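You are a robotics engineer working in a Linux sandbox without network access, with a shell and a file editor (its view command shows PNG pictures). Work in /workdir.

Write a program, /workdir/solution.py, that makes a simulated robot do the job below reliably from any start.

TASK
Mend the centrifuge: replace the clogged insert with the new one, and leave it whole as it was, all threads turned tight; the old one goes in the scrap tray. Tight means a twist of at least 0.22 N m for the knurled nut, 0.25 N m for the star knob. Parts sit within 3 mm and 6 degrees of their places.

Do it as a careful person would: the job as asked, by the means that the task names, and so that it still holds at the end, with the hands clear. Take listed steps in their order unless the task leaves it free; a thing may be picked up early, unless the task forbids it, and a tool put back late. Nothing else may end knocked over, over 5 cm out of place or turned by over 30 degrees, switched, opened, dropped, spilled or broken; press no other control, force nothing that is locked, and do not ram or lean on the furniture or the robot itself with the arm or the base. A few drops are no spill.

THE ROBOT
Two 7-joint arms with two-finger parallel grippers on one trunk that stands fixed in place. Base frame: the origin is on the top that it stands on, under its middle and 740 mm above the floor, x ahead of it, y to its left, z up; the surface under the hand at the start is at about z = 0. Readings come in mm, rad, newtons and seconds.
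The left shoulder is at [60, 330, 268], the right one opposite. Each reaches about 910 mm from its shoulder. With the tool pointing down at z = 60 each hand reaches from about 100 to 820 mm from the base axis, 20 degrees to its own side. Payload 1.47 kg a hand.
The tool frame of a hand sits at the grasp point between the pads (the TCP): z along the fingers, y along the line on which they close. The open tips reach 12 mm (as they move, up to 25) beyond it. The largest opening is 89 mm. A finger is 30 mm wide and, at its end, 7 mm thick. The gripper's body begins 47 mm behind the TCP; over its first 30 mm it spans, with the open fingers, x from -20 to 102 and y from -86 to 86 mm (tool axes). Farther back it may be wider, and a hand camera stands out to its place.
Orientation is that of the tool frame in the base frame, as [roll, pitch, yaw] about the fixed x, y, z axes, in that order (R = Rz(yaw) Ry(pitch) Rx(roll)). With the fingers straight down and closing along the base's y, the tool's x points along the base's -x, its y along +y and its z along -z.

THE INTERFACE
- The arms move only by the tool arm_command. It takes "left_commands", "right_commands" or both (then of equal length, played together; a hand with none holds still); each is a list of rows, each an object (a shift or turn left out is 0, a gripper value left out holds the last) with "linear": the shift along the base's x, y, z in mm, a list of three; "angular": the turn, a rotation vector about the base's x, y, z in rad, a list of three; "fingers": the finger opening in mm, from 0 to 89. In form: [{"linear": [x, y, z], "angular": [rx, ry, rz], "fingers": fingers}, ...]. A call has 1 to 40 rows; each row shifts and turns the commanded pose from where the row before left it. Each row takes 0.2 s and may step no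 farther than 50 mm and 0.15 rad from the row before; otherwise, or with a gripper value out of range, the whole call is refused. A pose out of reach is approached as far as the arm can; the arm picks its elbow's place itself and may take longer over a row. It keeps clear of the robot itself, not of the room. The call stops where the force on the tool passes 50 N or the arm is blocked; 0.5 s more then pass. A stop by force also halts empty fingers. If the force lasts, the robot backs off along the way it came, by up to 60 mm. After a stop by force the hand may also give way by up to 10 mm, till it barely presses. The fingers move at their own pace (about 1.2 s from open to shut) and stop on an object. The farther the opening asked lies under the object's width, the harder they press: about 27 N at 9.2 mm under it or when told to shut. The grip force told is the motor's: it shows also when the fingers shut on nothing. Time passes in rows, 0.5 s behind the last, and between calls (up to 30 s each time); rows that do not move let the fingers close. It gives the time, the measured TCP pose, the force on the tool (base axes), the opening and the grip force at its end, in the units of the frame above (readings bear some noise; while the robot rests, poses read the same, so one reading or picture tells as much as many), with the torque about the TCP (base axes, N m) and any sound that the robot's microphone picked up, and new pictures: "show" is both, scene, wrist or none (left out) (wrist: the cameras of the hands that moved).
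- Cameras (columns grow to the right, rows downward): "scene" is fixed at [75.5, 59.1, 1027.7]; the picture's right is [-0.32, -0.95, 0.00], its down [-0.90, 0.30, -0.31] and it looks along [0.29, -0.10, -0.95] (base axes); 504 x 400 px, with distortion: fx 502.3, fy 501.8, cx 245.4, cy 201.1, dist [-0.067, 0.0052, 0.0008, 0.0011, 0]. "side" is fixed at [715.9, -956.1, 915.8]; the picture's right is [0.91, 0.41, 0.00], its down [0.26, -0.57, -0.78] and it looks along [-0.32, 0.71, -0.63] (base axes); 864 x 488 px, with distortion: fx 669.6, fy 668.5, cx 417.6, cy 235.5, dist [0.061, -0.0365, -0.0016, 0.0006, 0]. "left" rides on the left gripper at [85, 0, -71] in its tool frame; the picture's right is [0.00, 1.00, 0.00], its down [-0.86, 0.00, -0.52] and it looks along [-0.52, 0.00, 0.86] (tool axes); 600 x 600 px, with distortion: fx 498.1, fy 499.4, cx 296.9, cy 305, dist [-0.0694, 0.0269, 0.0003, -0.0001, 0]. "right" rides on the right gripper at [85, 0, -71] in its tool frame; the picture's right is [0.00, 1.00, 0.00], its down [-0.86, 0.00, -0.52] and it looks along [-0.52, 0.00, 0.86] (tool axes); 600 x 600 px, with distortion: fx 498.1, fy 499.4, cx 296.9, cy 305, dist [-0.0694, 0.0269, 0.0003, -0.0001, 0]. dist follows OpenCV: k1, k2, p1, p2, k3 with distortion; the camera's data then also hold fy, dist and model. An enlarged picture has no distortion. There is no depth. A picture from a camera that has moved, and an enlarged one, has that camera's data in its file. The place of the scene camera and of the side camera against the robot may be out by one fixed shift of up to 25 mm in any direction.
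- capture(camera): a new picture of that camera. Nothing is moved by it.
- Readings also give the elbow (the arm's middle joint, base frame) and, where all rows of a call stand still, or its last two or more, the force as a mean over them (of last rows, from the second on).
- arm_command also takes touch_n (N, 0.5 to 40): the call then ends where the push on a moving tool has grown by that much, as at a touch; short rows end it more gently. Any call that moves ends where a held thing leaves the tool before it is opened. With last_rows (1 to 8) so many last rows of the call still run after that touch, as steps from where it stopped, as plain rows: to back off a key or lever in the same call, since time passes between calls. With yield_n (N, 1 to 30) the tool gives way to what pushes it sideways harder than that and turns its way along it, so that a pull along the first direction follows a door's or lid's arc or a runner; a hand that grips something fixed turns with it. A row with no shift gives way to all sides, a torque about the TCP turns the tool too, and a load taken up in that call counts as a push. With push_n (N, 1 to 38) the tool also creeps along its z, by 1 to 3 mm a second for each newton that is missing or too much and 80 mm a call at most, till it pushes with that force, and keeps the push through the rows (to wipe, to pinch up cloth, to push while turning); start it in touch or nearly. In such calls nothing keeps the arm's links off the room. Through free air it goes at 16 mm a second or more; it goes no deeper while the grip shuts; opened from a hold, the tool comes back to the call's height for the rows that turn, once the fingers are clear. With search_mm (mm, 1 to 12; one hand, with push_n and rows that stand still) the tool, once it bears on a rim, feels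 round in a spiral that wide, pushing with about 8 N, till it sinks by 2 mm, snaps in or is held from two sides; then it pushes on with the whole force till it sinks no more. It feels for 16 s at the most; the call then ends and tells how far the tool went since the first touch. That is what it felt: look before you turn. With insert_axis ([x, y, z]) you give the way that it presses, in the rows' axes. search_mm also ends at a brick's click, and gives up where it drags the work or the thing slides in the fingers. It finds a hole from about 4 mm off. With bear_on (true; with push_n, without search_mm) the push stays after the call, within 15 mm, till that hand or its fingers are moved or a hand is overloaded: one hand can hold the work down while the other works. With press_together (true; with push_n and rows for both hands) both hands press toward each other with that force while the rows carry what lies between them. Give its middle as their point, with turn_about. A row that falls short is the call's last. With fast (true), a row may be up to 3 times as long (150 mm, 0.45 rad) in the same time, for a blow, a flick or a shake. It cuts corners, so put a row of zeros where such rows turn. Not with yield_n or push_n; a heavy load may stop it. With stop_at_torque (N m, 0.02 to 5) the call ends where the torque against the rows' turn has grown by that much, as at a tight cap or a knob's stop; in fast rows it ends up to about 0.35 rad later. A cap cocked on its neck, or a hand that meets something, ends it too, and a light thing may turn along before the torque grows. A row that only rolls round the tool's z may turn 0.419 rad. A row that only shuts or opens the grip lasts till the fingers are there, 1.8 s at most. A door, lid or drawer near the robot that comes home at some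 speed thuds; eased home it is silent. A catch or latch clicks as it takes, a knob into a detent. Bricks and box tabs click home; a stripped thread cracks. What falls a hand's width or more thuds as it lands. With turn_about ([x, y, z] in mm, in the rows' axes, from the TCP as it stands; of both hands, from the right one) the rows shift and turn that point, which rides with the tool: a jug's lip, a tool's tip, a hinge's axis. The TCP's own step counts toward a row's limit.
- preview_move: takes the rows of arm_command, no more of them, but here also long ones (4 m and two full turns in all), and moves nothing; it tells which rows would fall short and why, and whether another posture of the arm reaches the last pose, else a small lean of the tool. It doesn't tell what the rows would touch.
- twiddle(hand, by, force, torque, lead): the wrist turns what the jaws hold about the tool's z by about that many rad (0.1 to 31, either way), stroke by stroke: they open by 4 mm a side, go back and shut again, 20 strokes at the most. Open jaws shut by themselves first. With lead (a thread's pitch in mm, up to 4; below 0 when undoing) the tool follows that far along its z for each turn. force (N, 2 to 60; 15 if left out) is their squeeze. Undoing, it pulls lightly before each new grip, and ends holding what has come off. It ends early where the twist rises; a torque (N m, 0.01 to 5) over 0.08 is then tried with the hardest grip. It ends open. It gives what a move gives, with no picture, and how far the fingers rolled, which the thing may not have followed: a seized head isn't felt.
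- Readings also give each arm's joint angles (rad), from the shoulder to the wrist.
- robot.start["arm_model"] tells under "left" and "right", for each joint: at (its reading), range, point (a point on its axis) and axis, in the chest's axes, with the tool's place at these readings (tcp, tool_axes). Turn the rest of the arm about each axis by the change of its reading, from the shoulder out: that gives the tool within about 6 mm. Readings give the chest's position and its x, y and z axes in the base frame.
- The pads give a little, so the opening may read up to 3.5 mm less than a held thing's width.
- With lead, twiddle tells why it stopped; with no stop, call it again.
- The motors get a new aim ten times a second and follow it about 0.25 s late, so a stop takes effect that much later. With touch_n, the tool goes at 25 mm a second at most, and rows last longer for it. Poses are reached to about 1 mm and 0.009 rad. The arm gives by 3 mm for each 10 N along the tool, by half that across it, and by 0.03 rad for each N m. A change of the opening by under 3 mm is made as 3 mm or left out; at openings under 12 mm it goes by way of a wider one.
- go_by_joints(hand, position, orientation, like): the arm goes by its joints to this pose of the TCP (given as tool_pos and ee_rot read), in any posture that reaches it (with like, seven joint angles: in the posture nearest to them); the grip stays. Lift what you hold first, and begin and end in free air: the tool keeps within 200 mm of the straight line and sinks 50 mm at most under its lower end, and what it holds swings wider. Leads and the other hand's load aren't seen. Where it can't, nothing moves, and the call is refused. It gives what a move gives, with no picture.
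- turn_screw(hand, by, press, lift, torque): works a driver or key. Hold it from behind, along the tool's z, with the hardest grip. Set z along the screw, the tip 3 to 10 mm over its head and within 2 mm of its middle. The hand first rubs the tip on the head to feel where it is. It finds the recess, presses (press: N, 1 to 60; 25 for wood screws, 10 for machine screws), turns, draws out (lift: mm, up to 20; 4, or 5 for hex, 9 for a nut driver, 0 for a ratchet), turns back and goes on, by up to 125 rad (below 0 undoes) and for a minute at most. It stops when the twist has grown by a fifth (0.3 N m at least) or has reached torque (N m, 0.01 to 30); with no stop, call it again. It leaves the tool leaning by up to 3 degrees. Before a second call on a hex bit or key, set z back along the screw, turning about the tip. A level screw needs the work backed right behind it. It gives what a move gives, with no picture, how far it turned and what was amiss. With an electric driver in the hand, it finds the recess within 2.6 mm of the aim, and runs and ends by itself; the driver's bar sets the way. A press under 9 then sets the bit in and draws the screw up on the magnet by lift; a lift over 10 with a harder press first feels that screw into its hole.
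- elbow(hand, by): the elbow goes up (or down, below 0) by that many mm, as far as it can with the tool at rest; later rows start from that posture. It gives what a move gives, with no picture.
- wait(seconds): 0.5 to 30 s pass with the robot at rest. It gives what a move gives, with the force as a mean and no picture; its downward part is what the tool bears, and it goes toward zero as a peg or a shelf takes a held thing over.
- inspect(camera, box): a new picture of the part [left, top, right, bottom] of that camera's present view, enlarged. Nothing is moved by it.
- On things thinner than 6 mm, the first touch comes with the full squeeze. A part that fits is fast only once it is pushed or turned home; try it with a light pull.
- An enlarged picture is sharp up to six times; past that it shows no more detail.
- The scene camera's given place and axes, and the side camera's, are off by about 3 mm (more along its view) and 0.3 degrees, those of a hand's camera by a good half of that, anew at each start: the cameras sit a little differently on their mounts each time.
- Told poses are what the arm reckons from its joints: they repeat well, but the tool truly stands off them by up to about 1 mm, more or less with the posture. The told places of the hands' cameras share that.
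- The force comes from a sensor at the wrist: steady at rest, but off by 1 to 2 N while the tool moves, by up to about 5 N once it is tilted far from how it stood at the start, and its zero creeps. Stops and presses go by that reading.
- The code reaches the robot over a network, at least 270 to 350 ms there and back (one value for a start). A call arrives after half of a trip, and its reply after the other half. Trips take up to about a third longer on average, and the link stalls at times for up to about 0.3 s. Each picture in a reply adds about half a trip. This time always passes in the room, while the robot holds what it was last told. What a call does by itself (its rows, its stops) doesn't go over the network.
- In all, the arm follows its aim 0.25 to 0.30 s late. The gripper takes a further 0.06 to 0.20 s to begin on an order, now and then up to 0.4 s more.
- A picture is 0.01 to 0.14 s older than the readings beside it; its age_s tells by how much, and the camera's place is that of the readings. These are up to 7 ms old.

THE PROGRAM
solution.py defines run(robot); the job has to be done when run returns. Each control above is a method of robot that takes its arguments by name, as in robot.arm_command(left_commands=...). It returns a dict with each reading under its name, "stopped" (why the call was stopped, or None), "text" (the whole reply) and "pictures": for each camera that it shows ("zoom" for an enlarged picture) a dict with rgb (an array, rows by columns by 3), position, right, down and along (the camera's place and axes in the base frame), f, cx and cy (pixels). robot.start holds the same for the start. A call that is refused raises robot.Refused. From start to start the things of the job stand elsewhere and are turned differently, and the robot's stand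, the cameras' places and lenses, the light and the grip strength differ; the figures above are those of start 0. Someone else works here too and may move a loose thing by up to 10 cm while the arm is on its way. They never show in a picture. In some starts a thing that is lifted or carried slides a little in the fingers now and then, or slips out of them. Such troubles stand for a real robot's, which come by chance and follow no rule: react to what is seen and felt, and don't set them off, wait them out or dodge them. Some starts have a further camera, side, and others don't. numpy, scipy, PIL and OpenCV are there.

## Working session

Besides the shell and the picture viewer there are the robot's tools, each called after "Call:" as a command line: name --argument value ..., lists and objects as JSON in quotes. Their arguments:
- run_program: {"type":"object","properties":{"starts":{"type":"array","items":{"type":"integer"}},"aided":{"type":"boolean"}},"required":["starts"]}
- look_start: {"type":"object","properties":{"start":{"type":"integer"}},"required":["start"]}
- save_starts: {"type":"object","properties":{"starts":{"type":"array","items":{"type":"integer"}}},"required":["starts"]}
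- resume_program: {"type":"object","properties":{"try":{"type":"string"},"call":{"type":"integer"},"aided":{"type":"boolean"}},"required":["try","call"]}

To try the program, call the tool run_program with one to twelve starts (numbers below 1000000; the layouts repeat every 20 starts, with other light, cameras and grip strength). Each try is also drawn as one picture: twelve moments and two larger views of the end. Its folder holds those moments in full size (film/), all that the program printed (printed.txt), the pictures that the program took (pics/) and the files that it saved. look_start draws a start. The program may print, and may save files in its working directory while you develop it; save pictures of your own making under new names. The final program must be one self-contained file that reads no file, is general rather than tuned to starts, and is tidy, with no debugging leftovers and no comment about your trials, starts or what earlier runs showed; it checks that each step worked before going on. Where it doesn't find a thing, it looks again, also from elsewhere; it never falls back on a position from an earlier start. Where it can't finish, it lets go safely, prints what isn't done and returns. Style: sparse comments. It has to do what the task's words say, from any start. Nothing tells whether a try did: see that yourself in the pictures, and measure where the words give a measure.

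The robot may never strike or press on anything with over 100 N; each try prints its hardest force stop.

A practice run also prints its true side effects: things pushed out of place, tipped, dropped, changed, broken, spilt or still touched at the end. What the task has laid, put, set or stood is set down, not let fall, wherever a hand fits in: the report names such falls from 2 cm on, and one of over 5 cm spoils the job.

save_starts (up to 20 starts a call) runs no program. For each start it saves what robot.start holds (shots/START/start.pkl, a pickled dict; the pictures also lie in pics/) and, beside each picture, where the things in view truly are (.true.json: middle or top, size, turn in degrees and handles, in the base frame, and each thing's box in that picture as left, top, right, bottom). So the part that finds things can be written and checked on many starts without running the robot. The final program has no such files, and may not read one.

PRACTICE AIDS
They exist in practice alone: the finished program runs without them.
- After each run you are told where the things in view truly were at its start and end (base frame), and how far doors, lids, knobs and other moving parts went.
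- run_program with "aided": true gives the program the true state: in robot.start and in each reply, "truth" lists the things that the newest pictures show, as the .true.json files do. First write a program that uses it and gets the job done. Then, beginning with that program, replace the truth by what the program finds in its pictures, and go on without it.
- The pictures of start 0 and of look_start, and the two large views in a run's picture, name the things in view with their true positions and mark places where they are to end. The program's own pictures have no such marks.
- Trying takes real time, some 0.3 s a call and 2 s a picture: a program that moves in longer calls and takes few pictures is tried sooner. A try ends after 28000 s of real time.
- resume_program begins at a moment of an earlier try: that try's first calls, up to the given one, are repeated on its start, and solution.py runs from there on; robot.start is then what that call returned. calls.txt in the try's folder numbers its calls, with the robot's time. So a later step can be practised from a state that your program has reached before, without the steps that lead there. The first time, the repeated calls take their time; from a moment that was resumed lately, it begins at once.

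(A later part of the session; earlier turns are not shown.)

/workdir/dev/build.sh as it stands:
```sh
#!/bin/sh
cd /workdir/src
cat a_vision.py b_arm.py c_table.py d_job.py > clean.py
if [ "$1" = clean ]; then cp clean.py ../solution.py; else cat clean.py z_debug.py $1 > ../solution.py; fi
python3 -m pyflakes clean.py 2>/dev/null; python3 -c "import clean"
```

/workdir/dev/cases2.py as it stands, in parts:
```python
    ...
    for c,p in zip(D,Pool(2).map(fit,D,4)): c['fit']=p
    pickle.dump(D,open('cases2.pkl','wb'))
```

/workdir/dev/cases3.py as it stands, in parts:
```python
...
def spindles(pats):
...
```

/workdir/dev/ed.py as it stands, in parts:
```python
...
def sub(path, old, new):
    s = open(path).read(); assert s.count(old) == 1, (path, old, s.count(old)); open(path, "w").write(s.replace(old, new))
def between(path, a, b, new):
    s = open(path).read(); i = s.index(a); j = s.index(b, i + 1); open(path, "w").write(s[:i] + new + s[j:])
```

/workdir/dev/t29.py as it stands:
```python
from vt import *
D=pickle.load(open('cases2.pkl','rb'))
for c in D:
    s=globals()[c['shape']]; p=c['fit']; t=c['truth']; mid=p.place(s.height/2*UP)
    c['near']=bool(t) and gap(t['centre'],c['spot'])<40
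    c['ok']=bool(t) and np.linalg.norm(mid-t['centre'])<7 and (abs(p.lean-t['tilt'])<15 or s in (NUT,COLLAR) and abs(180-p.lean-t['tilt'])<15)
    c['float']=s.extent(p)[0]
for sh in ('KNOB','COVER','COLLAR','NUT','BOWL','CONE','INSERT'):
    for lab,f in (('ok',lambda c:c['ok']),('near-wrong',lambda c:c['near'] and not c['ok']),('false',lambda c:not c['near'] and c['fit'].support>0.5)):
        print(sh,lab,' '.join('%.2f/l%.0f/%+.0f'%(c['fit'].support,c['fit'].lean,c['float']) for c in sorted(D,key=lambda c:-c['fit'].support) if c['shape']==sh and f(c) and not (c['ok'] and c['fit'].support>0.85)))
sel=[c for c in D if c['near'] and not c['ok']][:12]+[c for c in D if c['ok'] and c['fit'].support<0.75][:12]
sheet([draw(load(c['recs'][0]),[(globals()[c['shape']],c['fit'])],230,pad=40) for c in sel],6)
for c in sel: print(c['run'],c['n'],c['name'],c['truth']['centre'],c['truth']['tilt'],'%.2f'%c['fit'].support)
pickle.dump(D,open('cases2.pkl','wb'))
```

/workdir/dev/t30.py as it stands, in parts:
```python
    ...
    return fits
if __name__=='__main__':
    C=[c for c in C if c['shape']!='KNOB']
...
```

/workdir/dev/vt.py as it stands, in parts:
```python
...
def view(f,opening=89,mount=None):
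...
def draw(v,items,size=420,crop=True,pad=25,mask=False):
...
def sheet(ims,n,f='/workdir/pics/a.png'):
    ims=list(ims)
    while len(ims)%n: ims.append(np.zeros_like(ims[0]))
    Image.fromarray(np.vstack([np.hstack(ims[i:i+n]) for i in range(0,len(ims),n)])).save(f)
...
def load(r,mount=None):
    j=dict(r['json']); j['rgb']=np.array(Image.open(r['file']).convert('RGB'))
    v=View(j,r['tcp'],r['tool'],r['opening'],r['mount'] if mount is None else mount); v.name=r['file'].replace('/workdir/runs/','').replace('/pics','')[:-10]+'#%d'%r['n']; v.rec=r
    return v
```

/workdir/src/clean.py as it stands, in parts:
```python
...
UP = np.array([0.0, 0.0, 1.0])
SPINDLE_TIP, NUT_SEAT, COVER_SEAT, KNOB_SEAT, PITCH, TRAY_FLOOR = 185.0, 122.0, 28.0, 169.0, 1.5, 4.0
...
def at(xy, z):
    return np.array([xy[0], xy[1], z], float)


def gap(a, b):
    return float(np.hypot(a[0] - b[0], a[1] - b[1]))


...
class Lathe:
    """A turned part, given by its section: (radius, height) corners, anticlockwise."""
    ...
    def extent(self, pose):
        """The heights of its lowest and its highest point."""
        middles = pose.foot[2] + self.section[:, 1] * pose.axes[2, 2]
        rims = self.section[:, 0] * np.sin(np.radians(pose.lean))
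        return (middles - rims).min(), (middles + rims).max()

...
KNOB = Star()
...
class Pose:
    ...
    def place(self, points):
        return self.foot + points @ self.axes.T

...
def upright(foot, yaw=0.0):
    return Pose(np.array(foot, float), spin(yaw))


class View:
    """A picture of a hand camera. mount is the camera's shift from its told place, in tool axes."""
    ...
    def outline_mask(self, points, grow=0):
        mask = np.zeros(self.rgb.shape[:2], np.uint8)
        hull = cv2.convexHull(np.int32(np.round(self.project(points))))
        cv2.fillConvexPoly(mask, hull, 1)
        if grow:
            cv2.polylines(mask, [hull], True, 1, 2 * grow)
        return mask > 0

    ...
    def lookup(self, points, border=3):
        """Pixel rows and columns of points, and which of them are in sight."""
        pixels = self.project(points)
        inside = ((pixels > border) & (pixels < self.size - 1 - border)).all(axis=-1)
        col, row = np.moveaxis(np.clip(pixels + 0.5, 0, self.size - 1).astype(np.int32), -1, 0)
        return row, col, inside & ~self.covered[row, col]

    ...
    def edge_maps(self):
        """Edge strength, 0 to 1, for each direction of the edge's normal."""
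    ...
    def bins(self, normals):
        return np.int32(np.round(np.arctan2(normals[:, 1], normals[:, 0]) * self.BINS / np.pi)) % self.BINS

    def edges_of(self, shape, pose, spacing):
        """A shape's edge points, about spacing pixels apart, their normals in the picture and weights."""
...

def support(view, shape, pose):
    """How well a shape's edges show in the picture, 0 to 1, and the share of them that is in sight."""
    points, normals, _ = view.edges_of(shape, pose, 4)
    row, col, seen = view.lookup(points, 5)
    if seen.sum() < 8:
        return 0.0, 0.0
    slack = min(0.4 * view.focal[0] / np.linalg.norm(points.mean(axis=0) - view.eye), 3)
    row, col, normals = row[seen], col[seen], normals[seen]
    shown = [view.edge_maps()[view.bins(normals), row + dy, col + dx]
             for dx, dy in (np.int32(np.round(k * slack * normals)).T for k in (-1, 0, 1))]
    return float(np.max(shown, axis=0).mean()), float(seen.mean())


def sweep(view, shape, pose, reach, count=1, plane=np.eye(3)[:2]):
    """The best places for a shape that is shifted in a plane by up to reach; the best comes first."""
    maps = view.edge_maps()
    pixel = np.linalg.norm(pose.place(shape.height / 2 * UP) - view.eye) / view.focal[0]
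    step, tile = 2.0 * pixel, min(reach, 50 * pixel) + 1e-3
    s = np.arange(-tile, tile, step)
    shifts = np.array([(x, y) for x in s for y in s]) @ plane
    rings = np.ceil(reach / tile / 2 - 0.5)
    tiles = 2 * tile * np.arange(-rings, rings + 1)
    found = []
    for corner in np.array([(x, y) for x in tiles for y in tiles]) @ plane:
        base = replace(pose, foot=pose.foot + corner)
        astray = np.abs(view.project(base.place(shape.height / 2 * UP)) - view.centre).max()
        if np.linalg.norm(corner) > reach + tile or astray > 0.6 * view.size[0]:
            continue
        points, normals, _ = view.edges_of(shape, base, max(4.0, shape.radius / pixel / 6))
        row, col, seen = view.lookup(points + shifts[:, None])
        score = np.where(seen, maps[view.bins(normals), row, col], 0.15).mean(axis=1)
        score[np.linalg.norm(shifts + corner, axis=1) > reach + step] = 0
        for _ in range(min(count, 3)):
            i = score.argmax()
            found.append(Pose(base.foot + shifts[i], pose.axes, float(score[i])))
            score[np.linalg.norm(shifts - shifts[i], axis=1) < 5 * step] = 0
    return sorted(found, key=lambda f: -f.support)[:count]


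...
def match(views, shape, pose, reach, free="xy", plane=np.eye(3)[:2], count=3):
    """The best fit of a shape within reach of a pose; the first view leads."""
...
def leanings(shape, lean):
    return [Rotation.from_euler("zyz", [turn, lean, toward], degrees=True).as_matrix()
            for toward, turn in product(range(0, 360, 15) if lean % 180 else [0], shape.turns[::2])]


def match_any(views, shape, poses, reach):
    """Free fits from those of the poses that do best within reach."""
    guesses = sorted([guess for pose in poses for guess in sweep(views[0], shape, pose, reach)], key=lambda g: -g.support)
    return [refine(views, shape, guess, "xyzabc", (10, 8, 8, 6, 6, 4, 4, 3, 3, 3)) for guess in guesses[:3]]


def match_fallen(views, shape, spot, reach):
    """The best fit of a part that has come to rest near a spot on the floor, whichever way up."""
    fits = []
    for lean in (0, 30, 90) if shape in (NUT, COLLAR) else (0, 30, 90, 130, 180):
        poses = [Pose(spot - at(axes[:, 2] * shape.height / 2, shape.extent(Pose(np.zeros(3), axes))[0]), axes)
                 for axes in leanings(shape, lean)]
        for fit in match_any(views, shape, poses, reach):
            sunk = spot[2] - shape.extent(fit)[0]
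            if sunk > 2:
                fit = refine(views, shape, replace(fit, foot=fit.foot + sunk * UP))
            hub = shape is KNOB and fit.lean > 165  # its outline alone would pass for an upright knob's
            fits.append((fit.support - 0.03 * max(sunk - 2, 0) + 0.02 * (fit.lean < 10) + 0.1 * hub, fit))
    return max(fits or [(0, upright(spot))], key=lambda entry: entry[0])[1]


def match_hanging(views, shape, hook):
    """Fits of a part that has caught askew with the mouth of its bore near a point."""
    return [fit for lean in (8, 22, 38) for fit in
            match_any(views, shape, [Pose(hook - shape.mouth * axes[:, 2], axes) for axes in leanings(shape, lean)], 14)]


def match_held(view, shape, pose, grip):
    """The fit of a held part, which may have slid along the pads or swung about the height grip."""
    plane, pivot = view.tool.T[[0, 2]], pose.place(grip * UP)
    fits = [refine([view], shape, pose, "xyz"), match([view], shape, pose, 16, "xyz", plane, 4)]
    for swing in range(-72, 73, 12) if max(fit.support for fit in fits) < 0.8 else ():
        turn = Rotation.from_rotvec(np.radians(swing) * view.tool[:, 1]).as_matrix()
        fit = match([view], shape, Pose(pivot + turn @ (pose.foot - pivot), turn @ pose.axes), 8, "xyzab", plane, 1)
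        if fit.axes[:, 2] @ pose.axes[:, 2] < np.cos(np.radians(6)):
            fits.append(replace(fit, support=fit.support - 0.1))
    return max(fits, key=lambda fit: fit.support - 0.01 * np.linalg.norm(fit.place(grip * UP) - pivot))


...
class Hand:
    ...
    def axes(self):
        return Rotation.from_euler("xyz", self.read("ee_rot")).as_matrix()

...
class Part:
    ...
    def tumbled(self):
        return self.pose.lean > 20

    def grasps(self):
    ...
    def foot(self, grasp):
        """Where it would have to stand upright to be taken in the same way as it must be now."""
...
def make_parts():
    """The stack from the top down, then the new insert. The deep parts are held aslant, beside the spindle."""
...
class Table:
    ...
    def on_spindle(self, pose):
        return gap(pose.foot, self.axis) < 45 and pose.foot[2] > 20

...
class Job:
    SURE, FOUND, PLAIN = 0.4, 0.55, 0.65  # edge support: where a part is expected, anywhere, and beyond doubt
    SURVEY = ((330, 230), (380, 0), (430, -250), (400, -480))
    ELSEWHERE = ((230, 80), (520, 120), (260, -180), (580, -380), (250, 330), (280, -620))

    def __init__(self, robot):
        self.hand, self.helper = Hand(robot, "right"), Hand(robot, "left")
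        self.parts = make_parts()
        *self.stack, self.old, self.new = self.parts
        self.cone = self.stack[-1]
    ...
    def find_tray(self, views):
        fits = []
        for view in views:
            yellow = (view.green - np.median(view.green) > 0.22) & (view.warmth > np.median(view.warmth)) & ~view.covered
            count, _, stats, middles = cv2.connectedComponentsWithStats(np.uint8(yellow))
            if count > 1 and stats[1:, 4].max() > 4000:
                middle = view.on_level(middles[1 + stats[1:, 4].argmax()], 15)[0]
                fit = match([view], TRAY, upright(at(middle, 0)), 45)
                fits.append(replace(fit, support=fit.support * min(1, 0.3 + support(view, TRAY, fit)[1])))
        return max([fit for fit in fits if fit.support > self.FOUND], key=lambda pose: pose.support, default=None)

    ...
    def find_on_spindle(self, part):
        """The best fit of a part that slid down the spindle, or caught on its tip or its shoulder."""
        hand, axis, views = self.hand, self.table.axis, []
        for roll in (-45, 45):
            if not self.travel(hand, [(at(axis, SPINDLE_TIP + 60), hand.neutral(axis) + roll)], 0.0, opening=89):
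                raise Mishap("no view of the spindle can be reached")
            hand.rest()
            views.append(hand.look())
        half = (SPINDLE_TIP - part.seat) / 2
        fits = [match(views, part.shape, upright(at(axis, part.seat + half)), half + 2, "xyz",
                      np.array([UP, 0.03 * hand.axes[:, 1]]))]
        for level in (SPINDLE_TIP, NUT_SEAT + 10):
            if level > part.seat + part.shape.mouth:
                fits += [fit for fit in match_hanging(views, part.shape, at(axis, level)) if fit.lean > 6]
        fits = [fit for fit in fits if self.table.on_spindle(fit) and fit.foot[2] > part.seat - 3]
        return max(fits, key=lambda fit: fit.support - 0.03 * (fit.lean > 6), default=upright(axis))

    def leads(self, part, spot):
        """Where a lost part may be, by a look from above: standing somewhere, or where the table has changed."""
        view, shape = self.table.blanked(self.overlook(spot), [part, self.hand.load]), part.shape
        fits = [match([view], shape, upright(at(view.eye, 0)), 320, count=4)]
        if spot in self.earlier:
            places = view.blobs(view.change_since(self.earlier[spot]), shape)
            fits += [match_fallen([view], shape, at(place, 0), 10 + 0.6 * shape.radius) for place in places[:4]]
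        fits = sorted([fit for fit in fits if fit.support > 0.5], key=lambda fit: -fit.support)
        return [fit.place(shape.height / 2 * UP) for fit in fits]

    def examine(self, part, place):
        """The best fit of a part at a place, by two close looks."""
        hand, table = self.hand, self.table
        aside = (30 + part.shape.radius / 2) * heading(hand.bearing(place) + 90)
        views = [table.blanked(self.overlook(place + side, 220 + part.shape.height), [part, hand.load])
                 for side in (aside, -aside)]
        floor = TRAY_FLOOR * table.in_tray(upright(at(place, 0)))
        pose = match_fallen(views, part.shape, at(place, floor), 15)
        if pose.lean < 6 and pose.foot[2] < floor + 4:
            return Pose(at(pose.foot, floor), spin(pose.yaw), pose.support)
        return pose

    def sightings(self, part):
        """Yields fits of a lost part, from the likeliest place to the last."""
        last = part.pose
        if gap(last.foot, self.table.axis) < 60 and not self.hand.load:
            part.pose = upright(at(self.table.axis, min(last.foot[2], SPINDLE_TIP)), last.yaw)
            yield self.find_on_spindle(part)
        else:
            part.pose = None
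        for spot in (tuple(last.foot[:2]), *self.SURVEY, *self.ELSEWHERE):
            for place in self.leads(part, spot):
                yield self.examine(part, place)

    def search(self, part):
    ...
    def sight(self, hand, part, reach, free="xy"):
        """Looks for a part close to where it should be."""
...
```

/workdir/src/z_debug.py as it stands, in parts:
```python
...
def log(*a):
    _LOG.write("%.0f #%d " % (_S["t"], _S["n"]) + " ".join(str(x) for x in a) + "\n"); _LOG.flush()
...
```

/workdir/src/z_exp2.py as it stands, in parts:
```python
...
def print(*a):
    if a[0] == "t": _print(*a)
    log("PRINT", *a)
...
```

```bash
cd /workdir/dev; cat > t31.py <<'EOF'
from vt import *
from multiprocessing import Pool
D=pickle.load(open('cases2.pkl','rb'))
def marks(view,shape,pose):
    points,normals,w=view.edges_of(shape,pose,4)
    row,col,seen=view.lookup(points,5)
    slack=min(0.4*view.focal[0]/np.linalg.norm(points.mean(axis=0)-view.eye),3)
    row,col,normals,points,w=row[seen],col[seen],normals[seen],points[seen],w[seen]
    if not len(row): return np.zeros(0),np.zeros(0,int),np.zeros(0)
    shown=np.max([view.edge_maps()[view.bins(normals),row+dy,col+dx] for dx,dy in (np.int32(np.round(k*slack*normals)).T for k in (-1,0,1))],axis=0)
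    return shown,view.bins(normals),w
def one(c):
    s=globals()[c['shape']]; p=c['fit']; out=[]
    for r in c['recs']:
        v=load(r); sh,b,w=marks(v,s,p)
        if len(sh)<8: continue
        d=[sh[(b-k)%12<4].mean() for k in range(12) if ((b-k)%12<4).sum()>3]
        m=v.outline_mask(v.edges_of(s,p,6)[0]); m=cv2.erode(np.uint8(m),np.ones((5,5),np.uint8))>0
        out.append((sh.mean(),min(d),np.median(v.warmth[m])-np.median(v.warmth),np.median(v.green[m])-np.median(v.green),np.log(np.median(v.rgb[m].mean(axis=1))+8)-np.log(np.median(v.rgb)+8)))
    return np.mean(out,axis=0) if out else np.zeros(5)
if __name__=='__main__':
    R=Pool(2).map(one,D)
    for sh in ('KNOB','COVER','COLLAR','NUT','BOWL','CONE','INSERT'):
        for lab,f in (('ok',lambda c:c['ok']),('near-wrong',lambda c:c['near'] and not c['ok']),('false',lambda c:not c['near'] and c['fit'].support>0.5)):
            print(sh,lab,' '.join('%.2f/m%.2f/l%.0f/%+.0f(%.1f,%.2f,%.1f)'%(c['fit'].support,r[1],c['fit'].lean,c['float'],*r[2:]) for c,r in sorted(zip(D,R),key=lambda e:-e[0]['fit'].support) if c['shape']==sh and f(c) and not (c['ok'] and c['fit'].support>0.9)))
EOF
time python3 t31.py
```

```text
KNOB ok 0.90/m0.82/l3/+0(-0.4,-0.02,-0.2) 0.89/m0.73/l2/-0(-0.3,-0.00,-0.2) 0.88/m0.85/l179/-0(-0.3,-0.01,-0.1) 0.88/m0.79/l4/-0(-0.4,-0.01,-0.2) 0.87/m0.80/l179/-0(-0.3,-0.02,-0.5) 0.87/m0.81/l3/-1(-0.3,-0.01,-0.5) 0.87/m0.83/l179/+0(-0.3,-0.01,-0.1) 0.87/m0.73/l179/-1(-0.4,-0.01,-0.3) 0.86/m0.80/l8/-0(-0.4,-0.03,-0.5) 0.86/m0.82/l177/-2(-0.3,-0.02,-0.6) 0.85/m0.77/l178/-1(-0.4,-0.02,-0.7) 0.85/m0.74/l4/-1(-0.3,-0.01,-0.3) 0.83/m0.75/l178/-0(-0.4,-0.01,-0.6) 0.83/m0.73/l179/-2(-0.3,-0.02,-0.3) 0.83/m0.67/l4/+1(-0.3,-0.01,-0.2) 0.83/m0.70/l5/+0(-0.3,0.00,-0.1) 0.82/m0.69/l3/-1(-0.4,-0.02,-0.5) 0.81/m0.72/l178/-1(-0.4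,-0.01,-0.6) 0.80/m0.71/l179/-0(-0.4,-0.02,-0.6) 0.78/m0.67/l178/+0(-0.3,-0.02,-0.5) 0.78/m0.75/l170/-2(-0.4,-0.02,-0.6) 0.78/m0.65/l90/+1(-0.3,-0.03,-0.6) 0.76/m0.61/l177/-0(-0.2,-0.02,-0.4) 0.75/m0.64/l178/-2(-0.4,-0.02,-0.9) 0.75/m0.62/l177/-1(-0.4,-0.03,-0.6) 0.74/m0.60/l177/-0(-0.3,0.00,-0.2) 0.73/m0.50/l93/+1(-0.3,-0.02,-0.7) 0.67/m0.56/l90/-0(-0.4,-0.03,-0.7)
KNOB near-wrong 
KNOB false 0.84/m0.76/l3/-0(-0.3,-0.01,-0.3)
COVER ok 0.87/m0.74/l91/+1(-0.9,-0.07,-0.0) 0.83/m0.75/l179/+0(-0.8,-0.06,-1.2)
COVER near-wrong 0.84/m0.76/l178/-2(-1.0,-0.07,0.2) 0.84/m0.76/l176/-0(-1.0,-0.07,0.2) 0.82/m0.72/l179/-2(-1.0,-0.07,0.2) 0.78/m0.73/l177/-2(-1.1,-0.07,0.2)
COVER false 
COLLAR ok 0.74/m0.53/l93/-1(0.5,-0.05,-0.2)
COLLAR near-wrong 0.65/m0.06/l91/+0(0.1,-0.01,-0.9) 0.65/m0.09/l89/+0(0.2,-0.03,-0.8) 0.63/m0.36/l2/+3(0.8,-0.03,-0.9) 0.63/m0.05/l88/+0(0.0,-0.01,-1.0)
COLLAR false 0.77/m0.62/l86/+11(0.0,-0.01,-0.8) 0.73/m0.48/l89/+12(0.0,-0.01,-0.7) 0.70/m0.42/l94/+12(0.0,-0.01,-0.7) 0.68/m0.47/l22/+18(-0.0,0.00,0.5) 0.63/m0.00/l89/+9(-0.4,-0.01,0.4) 0.63/m0.00/l102/+0(-0.5,-0.01,1.0) 0.62/m0.42/l20/+11(-0.0,-0.00,0.4) 0.62/m0.42/l95/+14(0.0,-0.01,-0.7) 0.62/m0.17/l81/+0(-0.4,-0.02,0.8) 0.61/m0.05/l104/+0(-0.5,-0.02,0.9) 0.59/m0.45/l16/+12(-0.0,-0.01,0.4) 0.59/m0.20/l90/+1(1.1,0.50,-0.2) 0.57/m0.38/l88/+1(0.8,0.31,-0.3) 0.57/m0.44/l89/+3(0.7,0.25,-0.3) 0.56/m0.35/l88/+4(0.7,0.29,-0.2) 0.56/m0.00/l89/+0(0.1,0.01,-0.4) 0.55/m0.29/l97/-2(1.0,0.44,-0.3) 0.54/m0.00/l87/+5(0.9,0.38,-0.1) 0.53/m0.00/l87/+4(0.0,-0.01,-0.5) 0.53/m0.29/l83/+2(0.9,0.42,-0.2) 0.53/m0.27/l89/+4(0.8,0.39,-0.1) 0.52/m0.03/l90/-1(0.1,0.01,-0.5) 0.51/m0.29/l86/+4(1.0,0.46,-0.1) 0.51/m0.41/l6/+0(-0.3,-0.01,0.1) 0.51/m0.44/l6/-1(-0.4,-0.01,0.0)
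NUT ok 0.87/m0.84/l2/+2(0.5,0.23,-0.3) 0.79/m0.71/l13/+0(0.7,0.22,-0.1)
NUT near-wrong 0.42/m0.21/l90/+0(0.5,0.22,-0.4)
NUT false 0.65/m0.29/l86/+3(0.8,0.34,-0.4) 0.65/m0.25/l86/+3(0.8,0.35,-0.4) 0.64/m0.00/l80/+0(-0.4,-0.01,0.6) 0.63/m0.23/l96/+7(0.5,0.18,-0.1) 0.60/m0.14/l88/+6(0.6,0.26,-0.0) 0.60/m0.19/l93/-0(0.9,0.37,-0.4) 0.60/m0.00/l89/+0(1.0,0.43,-0.2) 0.59/m0.38/l96/+2(1.1,0.48,-0.2) 0.58/m0.10/l90/-1(0.8,0.35,-0.4) 0.58/m0.00/l88/+3(0.6,0.26,0.1) 0.57/m0.00/l92/+1(0.8,0.32,-0.2) 0.57/m0.29/l93/+0(0.4,0.14,-0.3) 0.57/m0.00/l90/+0(0.4,0.14,-0.6) 0.56/m0.10/l77/-0(-0.4,-0.01,0.6) 0.56/m0.21/l88/+3(1.0,0.46,-0.2) 0.56/m0.00/l91/-2(0.3,0.10,-0.6) 0.55/m0.13/l82/+2(0.0,-0.01,-0.7) 0.55/m0.29/l88/+0(0.7,0.31,-0.2) 0.54/m0.00/l103/+0(-0.5,-0.01,0.6) 0.54/m0.00/l88/+3(0.6,0.25,0.1) 0.54/m0.00/l94/-0(0.0,-0.01,-0.4) 0.53/m0.30/l89/+2(1.1,0.49,-0.2) 0.53/m0.00/l88/+0(0.5,0.18,-0.7) 0.52/m0.27/l89/+1(0.7,0.26,-0.3) 0.51/m0.00/l91/+6(0.0,-0.00,-0.7) 0.50/m0.30/l91/+5(1.0,0.44,-0.2)
BOWL ok 0.89/m0.87/l126/+0(0.6,0.23,-0.4) 0.88/m0.82/l126/-0(0.5,0.23,-0.4) 0.82/m0.74/l1/+0(0.6,0.24,0.1) 0.81/m0.74/l90/+0(0.5,0.25,0.2) 0.80/m0.68/l91/-0(0.5,0.25,0.0) 0.72/m0.61/l90/-1(0.6,0.27,0.0) 0.71/m0.63/l91/-0(0.6,0.27,-0.1)
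BOWL near-wrong 0.57/m0.37/l23/+11(0.5,0.27,0.0) 0.41/m0.29/l132/+3(0.9,0.28,-0.3) 0.34/m0.00/l90/+0(-0.4,-0.01,-0.3) 0.34/m0.22/l128/+2(0.6,0.25,-0.1) 0.32/m0.12/l127/+9(0.6,0.25,-0.1)
BOWL false 0.79/m0.71/l91/-1(0.5,0.24,-0.2)
CONE ok 0.89/m0.82/l178/+1(-0.4,-0.01,0.3) 0.89/m0.82/l178/+0(-0.4,-0.01,0.3) 0.87/m0.80/l180/+1(-0.4,-0.01,0.2) 0.87/m0.81/l0/+1(-0.4,-0.00,0.1) 0.78/m0.59/l125/+0(-0.3,0.00,0.0) 0.70/m0.47/l124/-2(-0.3,0.00,0.2)
CONE near-wrong 
CONE false 0.96/m0.93/l171/+19(-0.2,0.01,-0.3) 0.96/m0.92/l176/+1(-0.4,-0.00,0.3) 0.95/m0.94/l169/+19(-0.2,0.01,-0.3)
INSERT ok 
INSERT near-wrong 
INSERT false 
real	0m36.558s
user	1m4.312s
sys	0m6.559s
```

```bash
cd /workdir/dev; mkdir -p old; for f in a_vision b_arm c_table d_job; do cp ../src/$f.py old/${f}_024.py; done; cat ed.py; cat > /tmp/x.py <<'EOF'
from ed import *
between(A,'def support(view, shape, pose):','def sweep(','''def edge_marks(view, shape, pose):
    """How well each of a shape's edge points in sight shows, 0 to 1, their directions, and their share of all."""
    points, normals, _ = view.edges_of(shape, pose, 4)
    row, col, seen = view.lookup(points, 5)
    slack = min(0.4 * view.focal[0] / np.linalg.norm(points.mean(axis=0) - view.eye), 3)
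    row, col, normals = row[seen], col[seen], normals[seen]
    marks = [view.edge_maps()[view.bins(normals), row + dy, col + dx]
             for dx, dy in (np.int32(np.round(k * slack * normals)).T for k in (-1, 0, 1))]
    return np.max(marks, axis=0), view.bins(normals), float(seen.mean())


def support(view, shape, pose):
    """How well a shape's edges show in the picture, 0 to 1, and the share of them that is in sight."""
    marks, _, share = edge_marks(view, shape, pose)
    return (float(marks.mean()), share) if len(marks) >= 8 else (0.0, 0.0)


def weakest(marks, bins):
    """The mean mark of the edge direction that shows least; a mere pair of lines fails by it."""
    groups = (bins - np.arange(View.BINS)[:, None]) % View.BINS < View.BINS // 3
    return np.min([marks[..., group].mean(axis=-1) for group in groups if group.sum() > 3] or [0.0], axis=0)


''')
sub(A,'''        score = np.where(seen, maps[view.bins(normals), row, col], 0.15).mean(axis=1)
''','''        marks = np.where(seen, maps[view.bins(normals), row, col], 0.15)
        score = marks.mean(axis=1)
        if pose.lean > 60:
            score = (score + weakest(marks, view.bins(normals))) / 2
''')
between(A,'''            hub = shape is KNOB''','''def match_hanging''','''            marks, bins, _ = zip(*[edge_marks(view, shape, fit) for view in views])
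            adrift = max(abs(shape.extent(fit)[0] - spot[2]) - 3, 0)
            fit.support = (fit.support + weakest(np.concatenate(marks), np.concatenate(bins))) / 2 - min(0.025 * adrift, 0.25)
            hub = shape is KNOB and fit.lean > 165  # its outline alone would pass for an upright knob's
            fits.append((fit.support + 0.02 * (fit.lean < 10) + 0.1 * hub, fit))
    return max(fits or [(0, upright(spot))], key=lambda entry: entry[0])[1]


''')
EOF
PYTHONPATH=. python3 /tmp/x.py; ./build.sh; cat > t32.py <<'EOF'
from vt import *
from multiprocessing import Pool
D=pickle.load(open('cases2.pkl','rb'))
def fit(c):
    vs=[load(r) for r in c['recs']]; s=globals()[c['shape']]; return match_fallen(vs,s,c['spot'],10+0.6*s.radius)
if __name__=='__main__':
    for c,p in zip(D,Pool(2).map(fit,D,4)): c['old']=c.get('old',c['fit']); c['fit']=p
    pickle.dump(D,open('cases2.pkl','wb'))
EOF
time python3 t32.py; sed -i 's/support>0.5))/support>0.42))/' t29.py; python3 t29.py
```

```text
A, B, C, D, Z = ["/workdir/src/" + f for f in ("a_vision.py", "b_arm.py", "c_table.py", "d_job.py", "z_debug.py")]
def sub(path, old, new):
    s = open(path).read(); assert s.count(old) == 1, (path, old, s.count(old)); open(path, "w").write(s.replace(old, new))
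def between(path, a, b, new):
    s = open(path).read(); i = s.index(a); j = s.index(b, i + 1); open(path, "w").write(s[:i] + new + s[j:])
KNOB ok 0.85/l9/+0 0.84/l4/-0 0.84/l3/-1 0.84/l177/-2 0.82/l178/-1 0.81/l2/+0 0.81/l178/-0 0.81/l179/-1 0.80/l3/-1 0.79/l179/-2 0.78/l178/-1 0.77/l4/+1 0.76/l170/-2 0.76/l5/-0 0.76/l3/-1 0.75/l178/+0 0.75/l179/+0 0.73/l177/-2 0.70/l178/-2 0.69/l177/-1 0.68/l175/-0 0.65/l90/+1 0.63/l90/-0 0.62/l93/+1
KNOB near-wrong 
KNOB false 0.82/l3/-0 0.45/l172/-0
COVER ok 0.83/l91/+1 0.81/l179/+0 0.81/l180/+0
COVER near-wrong 0.81/l176/+0 0.80/l178/-2 0.79/l179/-2 0.77/l177/-2
COVER false 
COLLAR ok 0.72/l93/-1 0.61/l89/-2 0.44/l91/-2
COLLAR near-wrong 0.53/l91/+0 0.34/l86/+0
COLLAR false 0.48/l8/+0 0.47/l91/+0 0.47/l9/+2 0.46/l88/+2 0.45/l94/+1 0.45/l8/+1 0.45/l99/+3 0.44/l87/+11 0.44/l37/+0 0.43/l86/+0 0.43/l95/+1 0.43/l90/+4
NUT ok 0.77/l13/+0
NUT near-wrong 0.43/l104/+0
NUT false 0.50/l87/+0 0.48/l87/-1 0.48/l92/+2 0.46/l94/+1 0.44/l87/+0 0.43/l87/+0 0.43/l30/+1 0.43/l87/+0 0.42/l92/-1 0.42/l92/-2
BOWL ok 0.78/l90/+0 0.78/l1/+0 0.74/l91/-0 0.69/l90/-1 0.69/l91/-0 0.58/l90/-1 0.57/l91/-2
BOWL near-wrong 0.35/l178/+7 0.23/l90/-2
BOWL false 0.76/l91/-1
CONE ok 0.71/l126/+0 0.61/l125/-2
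CONE near-wrong 
CONE false 0.94/l177/+1 0.71/l35/-2 0.69/l166/+20
INSERT ok 
INSERT near-wrong 
INSERT false 
022_start10 355 rotor cover [146.0, -253.0, 71.0] 11 0.35
022_start3 650 rotor cover [686.0, 82.0, 42.0] 0 0.23
022_start4 129 outer cover [159.0, -79.0, 98.0] 7 0.80
022_start4 146 outer cover [159.0, -79.0, 98.0] 7 0.79
022_start4 251 outer cover [159.0, -79.0, 98.0] 7 0.77
022_start4 480 outer cover [133.0, -97.0, 98.0] 8 0.81
024_start1 439 thrust collar [608.0, -542.0, 15.0] 90 0.34
024_start14 604 knurled nut [-4.0, 147.0, 7.0] 0 0.43
024_start18 404 thrust collar [429.0, 90.0, 15.0] 55 0.53
022_start0 668 rotor cover [773.0, -333.0, 37.0] 90 0.69
022_start0 742 rotor cover [773.0, -333.0, 37.0] 90 0.69
022_start1 95 star knob [451.0, -122.0, 11.0] 180 0.73
022_start1 161 thrust collar [239.0, -275.0, 15.0] 90 0.72
022_start1 308 rotor cover [602.0, -298.0, 36.0] 90 0.74
022_start10 786 separator cone [126.0, 86.0, 18.0] 125 0.71
022_start12 111 star knob [344.0, -486.0, 11.0] 180 0.70
022_start2 91 star knob [382.0, -223.0, 11.0] 180 0.75
022_start4 700 separator cone [500.0, 31.0, 18.0] 125 0.61
022_start5 114 star knob [658.0, -41.0, 21.0] 90 0.65
022_start9 470 rotor cover [486.0, 65.0, 36.0] 90 0.58
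022_start9 541 rotor cover [486.0, 65.0, 36.0] 90 0.57
real	4m8.907s
user	8m8.213s
sys	0m2.920s
```

```bash
cd /workdir/dev; cat > t30.py <<'EOF'
from vt import *
from multiprocessing import Pool
import cases3
C=cases3.spindles(['024'])
ROD=Lathe([(0,0),(5.5,0),(5.5,53),(0,53)])
seat={p.name:p.seat for p in make_parts()}
def firm(views,shape,fit):
    marks,bins,_=zip(*[edge_marks(v,shape,fit) for v in views]); return weakest(np.concatenate(marks),np.concatenate(bins))
def hang(views,shape,hook,leans,reach):
    return [fit for lean in leans for fit in match_any(views, shape, [Pose(hook - shape.mouth * axes[:, 2], axes) for axes in leanings(shape, lean)], reach)]
def one(c):
    shape=globals()[c['shape']]; axis=c['axis']; s=seat[c['name']]
    views=[load(r) for r in c['recs']]
    half=(SPINDLE_TIP-s)/2
    fits=[match(views,shape,upright(at(axis,s+half)),half+2,"xyz",np.array([UP,0.03*views[1].tool[:,1]]))]
    fits+=[f for f in hang(views,shape,at(axis,SPINDLE_TIP),(8,22,38),10+0.4*shape.radius) if f.lean>6]
    if s+shape.mouth<132: fits+=[f for f in hang(views,shape,at(axis,132),(8,),8) if f.lean>3]
    return [(f,firm(views,shape,f)) for f in fits]
if __name__=='__main__':
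    C=[c for c in C if c['shape']!='KNOB']
    for c,fits in sorted(zip(C,Pool(2).map(one,C)),key=lambda e:e[0]['shape']):
        t=c['truth']; on=t and gap(t['centre'],c['axis'])<40
        h=max(fits[1:],key=lambda f:f[0].support+f[1],default=None); u=fits[0]
        print(c['run'],c['shape'],'ON  l%.0f'%t['tilt'] if on else 'absent','up %.2f/%.2f d%.1f z%.1f'%(u[0].support,u[1],gap(u[0].foot,c['axis']),u[0].foot[2]),h and 'hang %.2f/%.2f l%.0f z%.0f'%(h[0].support,h[1],h[0].lean,h[0].foot[2]))
EOF
time python3 t30.py
```

```text
024_start0 BOWL ON  l5 up 0.50/0.41 d0.4 z53.8 hang 0.69/0.54 l5 z63
024_start10 BOWL ON  l23 up 0.31/0.16 d0.4 z40.5 hang 0.49/0.40 l21 z117
024_start6 BOWL ON  l22 up 0.37/0.35 d1.8 z108.7 hang 0.84/0.79 l22 z114
024_start8 BOWL ON  l0 up 0.55/0.45 d0.3 z37.3 hang 0.43/0.38 l9 z62
024_start0 COLLAR absent up 0.30/0.23 d0.5 z133.7 hang 0.17/0.14 l41 z186
024_start1 COLLAR absent up 0.39/0.36 d2.1 z135.1 hang 0.17/0.15 l40 z185
024_start10 COLLAR absent up 0.30/0.22 d0.8 z134.0 hang 0.19/0.12 l40 z186
024_start14 COLLAR absent up 0.31/0.26 d1.1 z134.7 hang 0.21/0.15 l39 z187
024_start18 COLLAR absent up 0.33/0.23 d0.5 z134.5 hang 0.18/0.13 l41 z186
024_start5 COLLAR ON  l0 up 0.62/0.51 d0.3 z134.3 hang 0.17/0.14 l39 z184
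024_start6 COLLAR ON  l0 up 0.60/0.49 d0.2 z135.3 hang 0.18/0.15 l43 z186
024_start7 COLLAR absent up 0.31/0.26 d0.8 z133.8 hang 0.21/0.15 l21 z182
024_start8 COLLAR absent up 0.37/0.32 d1.6 z134.1 hang 0.15/0.11 l42 z186
024_start9 COLLAR absent up 0.36/0.30 d2.2 z136.0 hang 0.17/0.13 l39 z186
024_start0 CONE absent up 0.69/0.56 d0.5 z80.2 hang 0.26/0.22 l9 z119
024_start0 COVER ON  l6 up 0.51/0.45 d1.7 z63.2 hang 0.90/0.85 l6 z63
024_start1 COVER ON  l7 up 0.57/0.52 d2.7 z61.9 hang 0.91/0.90 l7 z63
024_start10 COVER ON  l10 up 0.30/0.23 d0.7 z70.6 hang 0.89/0.86 l9 z64
024_start14 COVER ON  l8 up 0.35/0.25 d1.3 z67.5 hang 0.90/0.87 l8 z63
024_start18 COVER ON  l7 up 0.41/0.29 d1.5 z57.6 hang 0.90/0.87 l8 z63
024_start2 COVER ON  l19 up 0.22/0.17 d0.7 z26.3 hang 0.33/0.25 l22 z75
024_start5 COVER ON  l0 up 0.89/0.86 d0.3 z27.6 hang 0.25/0.19 l7 z65
024_start6 COVER ON  l9 up 0.37/0.21 d0.9 z64.6 hang 0.89/0.84 l9 z63
024_start7 COVER ON  l8 up 0.37/0.24 d1.6 z66.0 hang 0.90/0.88 l8 z64
024_start8 COVER ON  l9 up 0.40/0.28 d3.3 z58.1 hang 0.92/0.90 l9 z63
024_start9 COVER ON  l8 up 0.39/0.27 d0.9 z64.0 hang 0.90/0.88 l8 z63
024_start0 NUT ON  l0 up 0.63/0.47 d0.2 z130.1 hang 0.20/0.09 l37 z183
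024_start10 NUT ON  l0 up 0.63/0.46 d0.3 z130.7 hang 0.21/0.16 l41 z185
024_start14 NUT absent up 0.54/0.43 d1.7 z120.1 hang 0.48/0.39 l11 z132
024_start18 NUT ON  l0 up 0.65/0.49 d0.2 z130.8 hang 0.22/0.11 l38 z184
024_start6 NUT ON  l0 up 0.66/0.50 d0.1 z130.6 hang 0.19/0.10 l39 z185
024_start7 NUT ON  l0 up 0.64/0.48 d0.3 z130.3 hang 0.18/0.15 l11 z186
024_start8 NUT ON  l0 up 0.63/0.49 d0.3 z130.5 hang 0.20/0.12 l41 z185
024_start9 NUT absent up 0.53/0.43 d1.8 z120.7 hang 0.46/0.42 l6 z131
real	3m33.829s
user	6m10.787s
sys	0m5.626s
```

```bash
cd /workdir/dev; cat > /tmp/x.py <<'EOF'
from ed import *
between(A,'def match_hanging','def match_held','''def match_hanging(views, shape, hook, leans):
    """Fits of a part that has caught askew with the mouth of its bore near a point."""
    poses = [[Pose(hook - shape.mouth * axes[:, 2], axes) for axes in leanings(shape, lean)] for lean in leans]
    return [fit for group in poses for fit in match_any(views, shape, group, 0.8 * shape.radius) if fit.lean > 3]


''')
sub(D,'''    SURE, FOUND, PLAIN = 0.4, 0.55, 0.65  #''','''    SURE, FOUND, PLAIN = 0.4, 0.52, 0.57  #''')
sub(D,'''fit.support > self.FOUND], key=lambda pose: pose.support, default=None)''','''fit.support > self.PLAIN], key=lambda pose: pose.support, default=None)''')
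between(D,'''        for level in (SPINDLE_TIP, NUT_SEAT + 10):''','''    def leads''','''        if part.seat + part.shape.mouth < NUT_SEAT:
            fits += match_hanging(views, part.shape, at(axis, NUT_SEAT + 10), [8])
        fits += [replace(fit, support=fit.support + 0.1 * (fit.lean > 6))  # nothing up there looks like a part
                 for fit in match_hanging(views, part.shape, at(axis, SPINDLE_TIP), [8, 22, 38])]
        fits = [fit for fit in fits if self.table.on_spindle(fit) and fit.foot[2] > part.seat - 1.2]
        return max(fits, key=lambda fit: fit.support, default=upright(axis))

''')
sub(D,'''        fits = [match([view], shape, upright(at(view.eye, 0)), 320, count=4)]
''','''        fits = [match([view], shape, upright(at(view.eye, 0)), 320, count=4)]
        fits[0].support -= 0.1
''')
sub(D,'''if fit.support > 0.5], key''','''if fit.support > self.SURE], key''')
sub(D,'''at(place, floor), 15)''','''at(place, floor), 10 + 0.6 * part.shape.radius)''')
sub(D,'''        last = part.pose
        if gap''','''        last, examined = part.pose, []
        if gap''')
sub(D,'''                yield self.examine(part, place)
''','''                if all(gap(place, other) > 10 for other in examined):
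                    examined.append(place)
                    yield self.examine(part, place)
''')
sub(C,'''        return self.pose.lean > 20
''','''        return self.pose.lean > (45 if self.pose.foot[2] > 55 else 20)
''')
EOF
PYTHONPATH=. python3 /tmp/x.py; ./build.sh; cat > t33.py <<'EOF'
from vt import *
import cases3
C=[c for c in cases3.spindles(['024']) if c['run']=='024_start2' and c['shape']=='COVER' or c['run']=='024_start10' and c['shape']=='BOWL']
ims=[]
for c in C:
    shape=globals()[c['shape']]; views=[load(r) for r in c['recs']]
    fits=match_hanging(views,shape,at(c['axis'],185),[8,22,38]); f=max(fits,key=lambda f:f.support)
    print(f.support,f.lean,f.place(shape.height/2*UP),c['truth'])
    ims+=[draw(v,[(shape,f)],340,crop=False) for v in views]
sheet(ims,4)
EOF
time python3 t33.py
```

```text
0.5240101218223572 22.816056445142397 [374.43731783 152.19062789 156.81176812] {'name': 'rotor cover', 'centre': [371.0, 150.0, 153.0], 'size': [73.0, 73.0, 84.0], 'yaw': -91.0, 'tilt': 23, 'foot_top_z': [96.0, 211.0]}
0.3282753452658653 21.736793709084154 [318.11600083 101.06592743 140.94508209] {'name': 'outer cover', 'centre': [304.0, 104.0, 126.0], 'size': [96.0, 96.0, 141.0], 'yaw': -93.0, 'tilt': 19, 'foot_top_z': [41.0, 212.0]}
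real	0m26.538s
user	0m23.906s
sys	0m2.689s
```

View /workdir/pics/a.png

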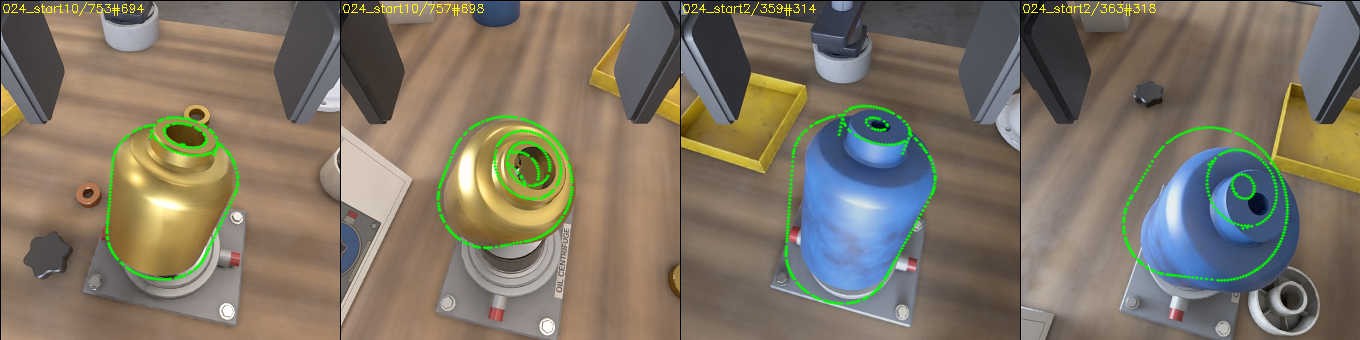

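```bash
cd /workdir/dev; cat > /tmp/x.py <<'EOF'
from ed import *
between(A,'def match_hanging','def match_held','''def match_hanging(views, shape, hook, leans):
    """Fits of a part that has caught askew on a point, at or beside the mouth of its bore."""
    catches = [np.array([-aside, 0, shape.mouth]) for aside in np.arange(0, 0.8 * shape.radius, 11)]
    poses = [[Pose(hook - axes @ catch, axes) for axes in leanings(shape, lean) for catch in catches] for lean in leans]
    return [fit for group in poses for fit in match_any(views, shape, group, 9) if fit.lean > 3]


''')
EOF
PYTHONPATH=. python3 /tmp/x.py; ./build.sh; time python3 t33.py; cat > t30.py <<'EOF'
from vt import *
from multiprocessing import Pool
import cases3
C=cases3.spindles(['024'])
def one(c):
    shape=globals()[c['shape']]; axis=c['axis']
    views=[load(r) for r in c['recs']]
    return match_hanging(views,shape,at(axis,185),[8,22,38])
if __name__=='__main__':
    C=[c for c in C if c['shape'] in('COVER','BOWL','CONE')]
    for c,fits in sorted(zip(C,Pool(2).map(one,C)),key=lambda e:e[0]['shape']):
        t=c['truth']; on=t and gap(t['centre'],c['axis'])<40
        h=max(fits,key=lambda f:f.support,default=None)
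        print(c['run'],c['shape'],'ON  l%.0f'%t['tilt'] if on else 'absent',h and 'hang %.2f l%.0f z%.0f'%(h.support,h.lean,h.foot[2]))
EOF
time python3 t30.py
```

```text
0.8525487780570984 23.919216134882106 [371.49713383 150.90056841 153.21486543] {'name': 'rotor cover', 'centre': [371.0, 150.0, 153.0], 'size': [73.0, 73.0, 84.0], 'yaw': -91.0, 'tilt': 23, 'foot_top_z': [96.0, 211.0]}
0.9145401120185852 19.56172534533907 [305.11959546 104.56546712 126.27677655] {'name': 'outer cover', 'centre': [304.0, 104.0, 126.0], 'size': [96.0, 96.0, 141.0], 'yaw': -93.0, 'tilt': 19, 'foot_top_z': [41.0, 212.0]}
024_start0 BOWL ON  l5 hang 0.32 l37 z115
024_start10 BOWL ON  l23 hang 0.85 l24 z115
024_start6 BOWL ON  l22 hang 0.84 l22 z114
024_start8 BOWL ON  l0 hang 0.27 l21 z112
024_start0 CONE absent hang 0.19 l9 z170
024_start0 COVER ON  l6 hang 0.90 l6 z63
024_start1 COVER ON  l7 hang 0.91 l7 z63
024_start10 COVER ON  l10 hang 0.89 l9 z64
024_start14 COVER ON  l8 hang 0.90 l8 z63
024_start18 COVER ON  l7 hang 0.90 l8 z63
024_start2 COVER ON  l19 hang 0.91 l20 z60
024_start5 COVER ON  l0 hang 0.22 l8 z65
024_start6 COVER ON  l9 hang 0.89 l9 z63
024_start7 COVER ON  l8 hang 0.90 l8 z64
024_start8 COVER ON  l9 hang 0.92 l9 z63
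024_start9 COVER ON  l8 hang 0.90 l8 z63
real	0m8.752s
user	0m8.738s
sys	0m0.182s

real	0m33.837s
user	1m3.947s
sys	0m0.693s
```

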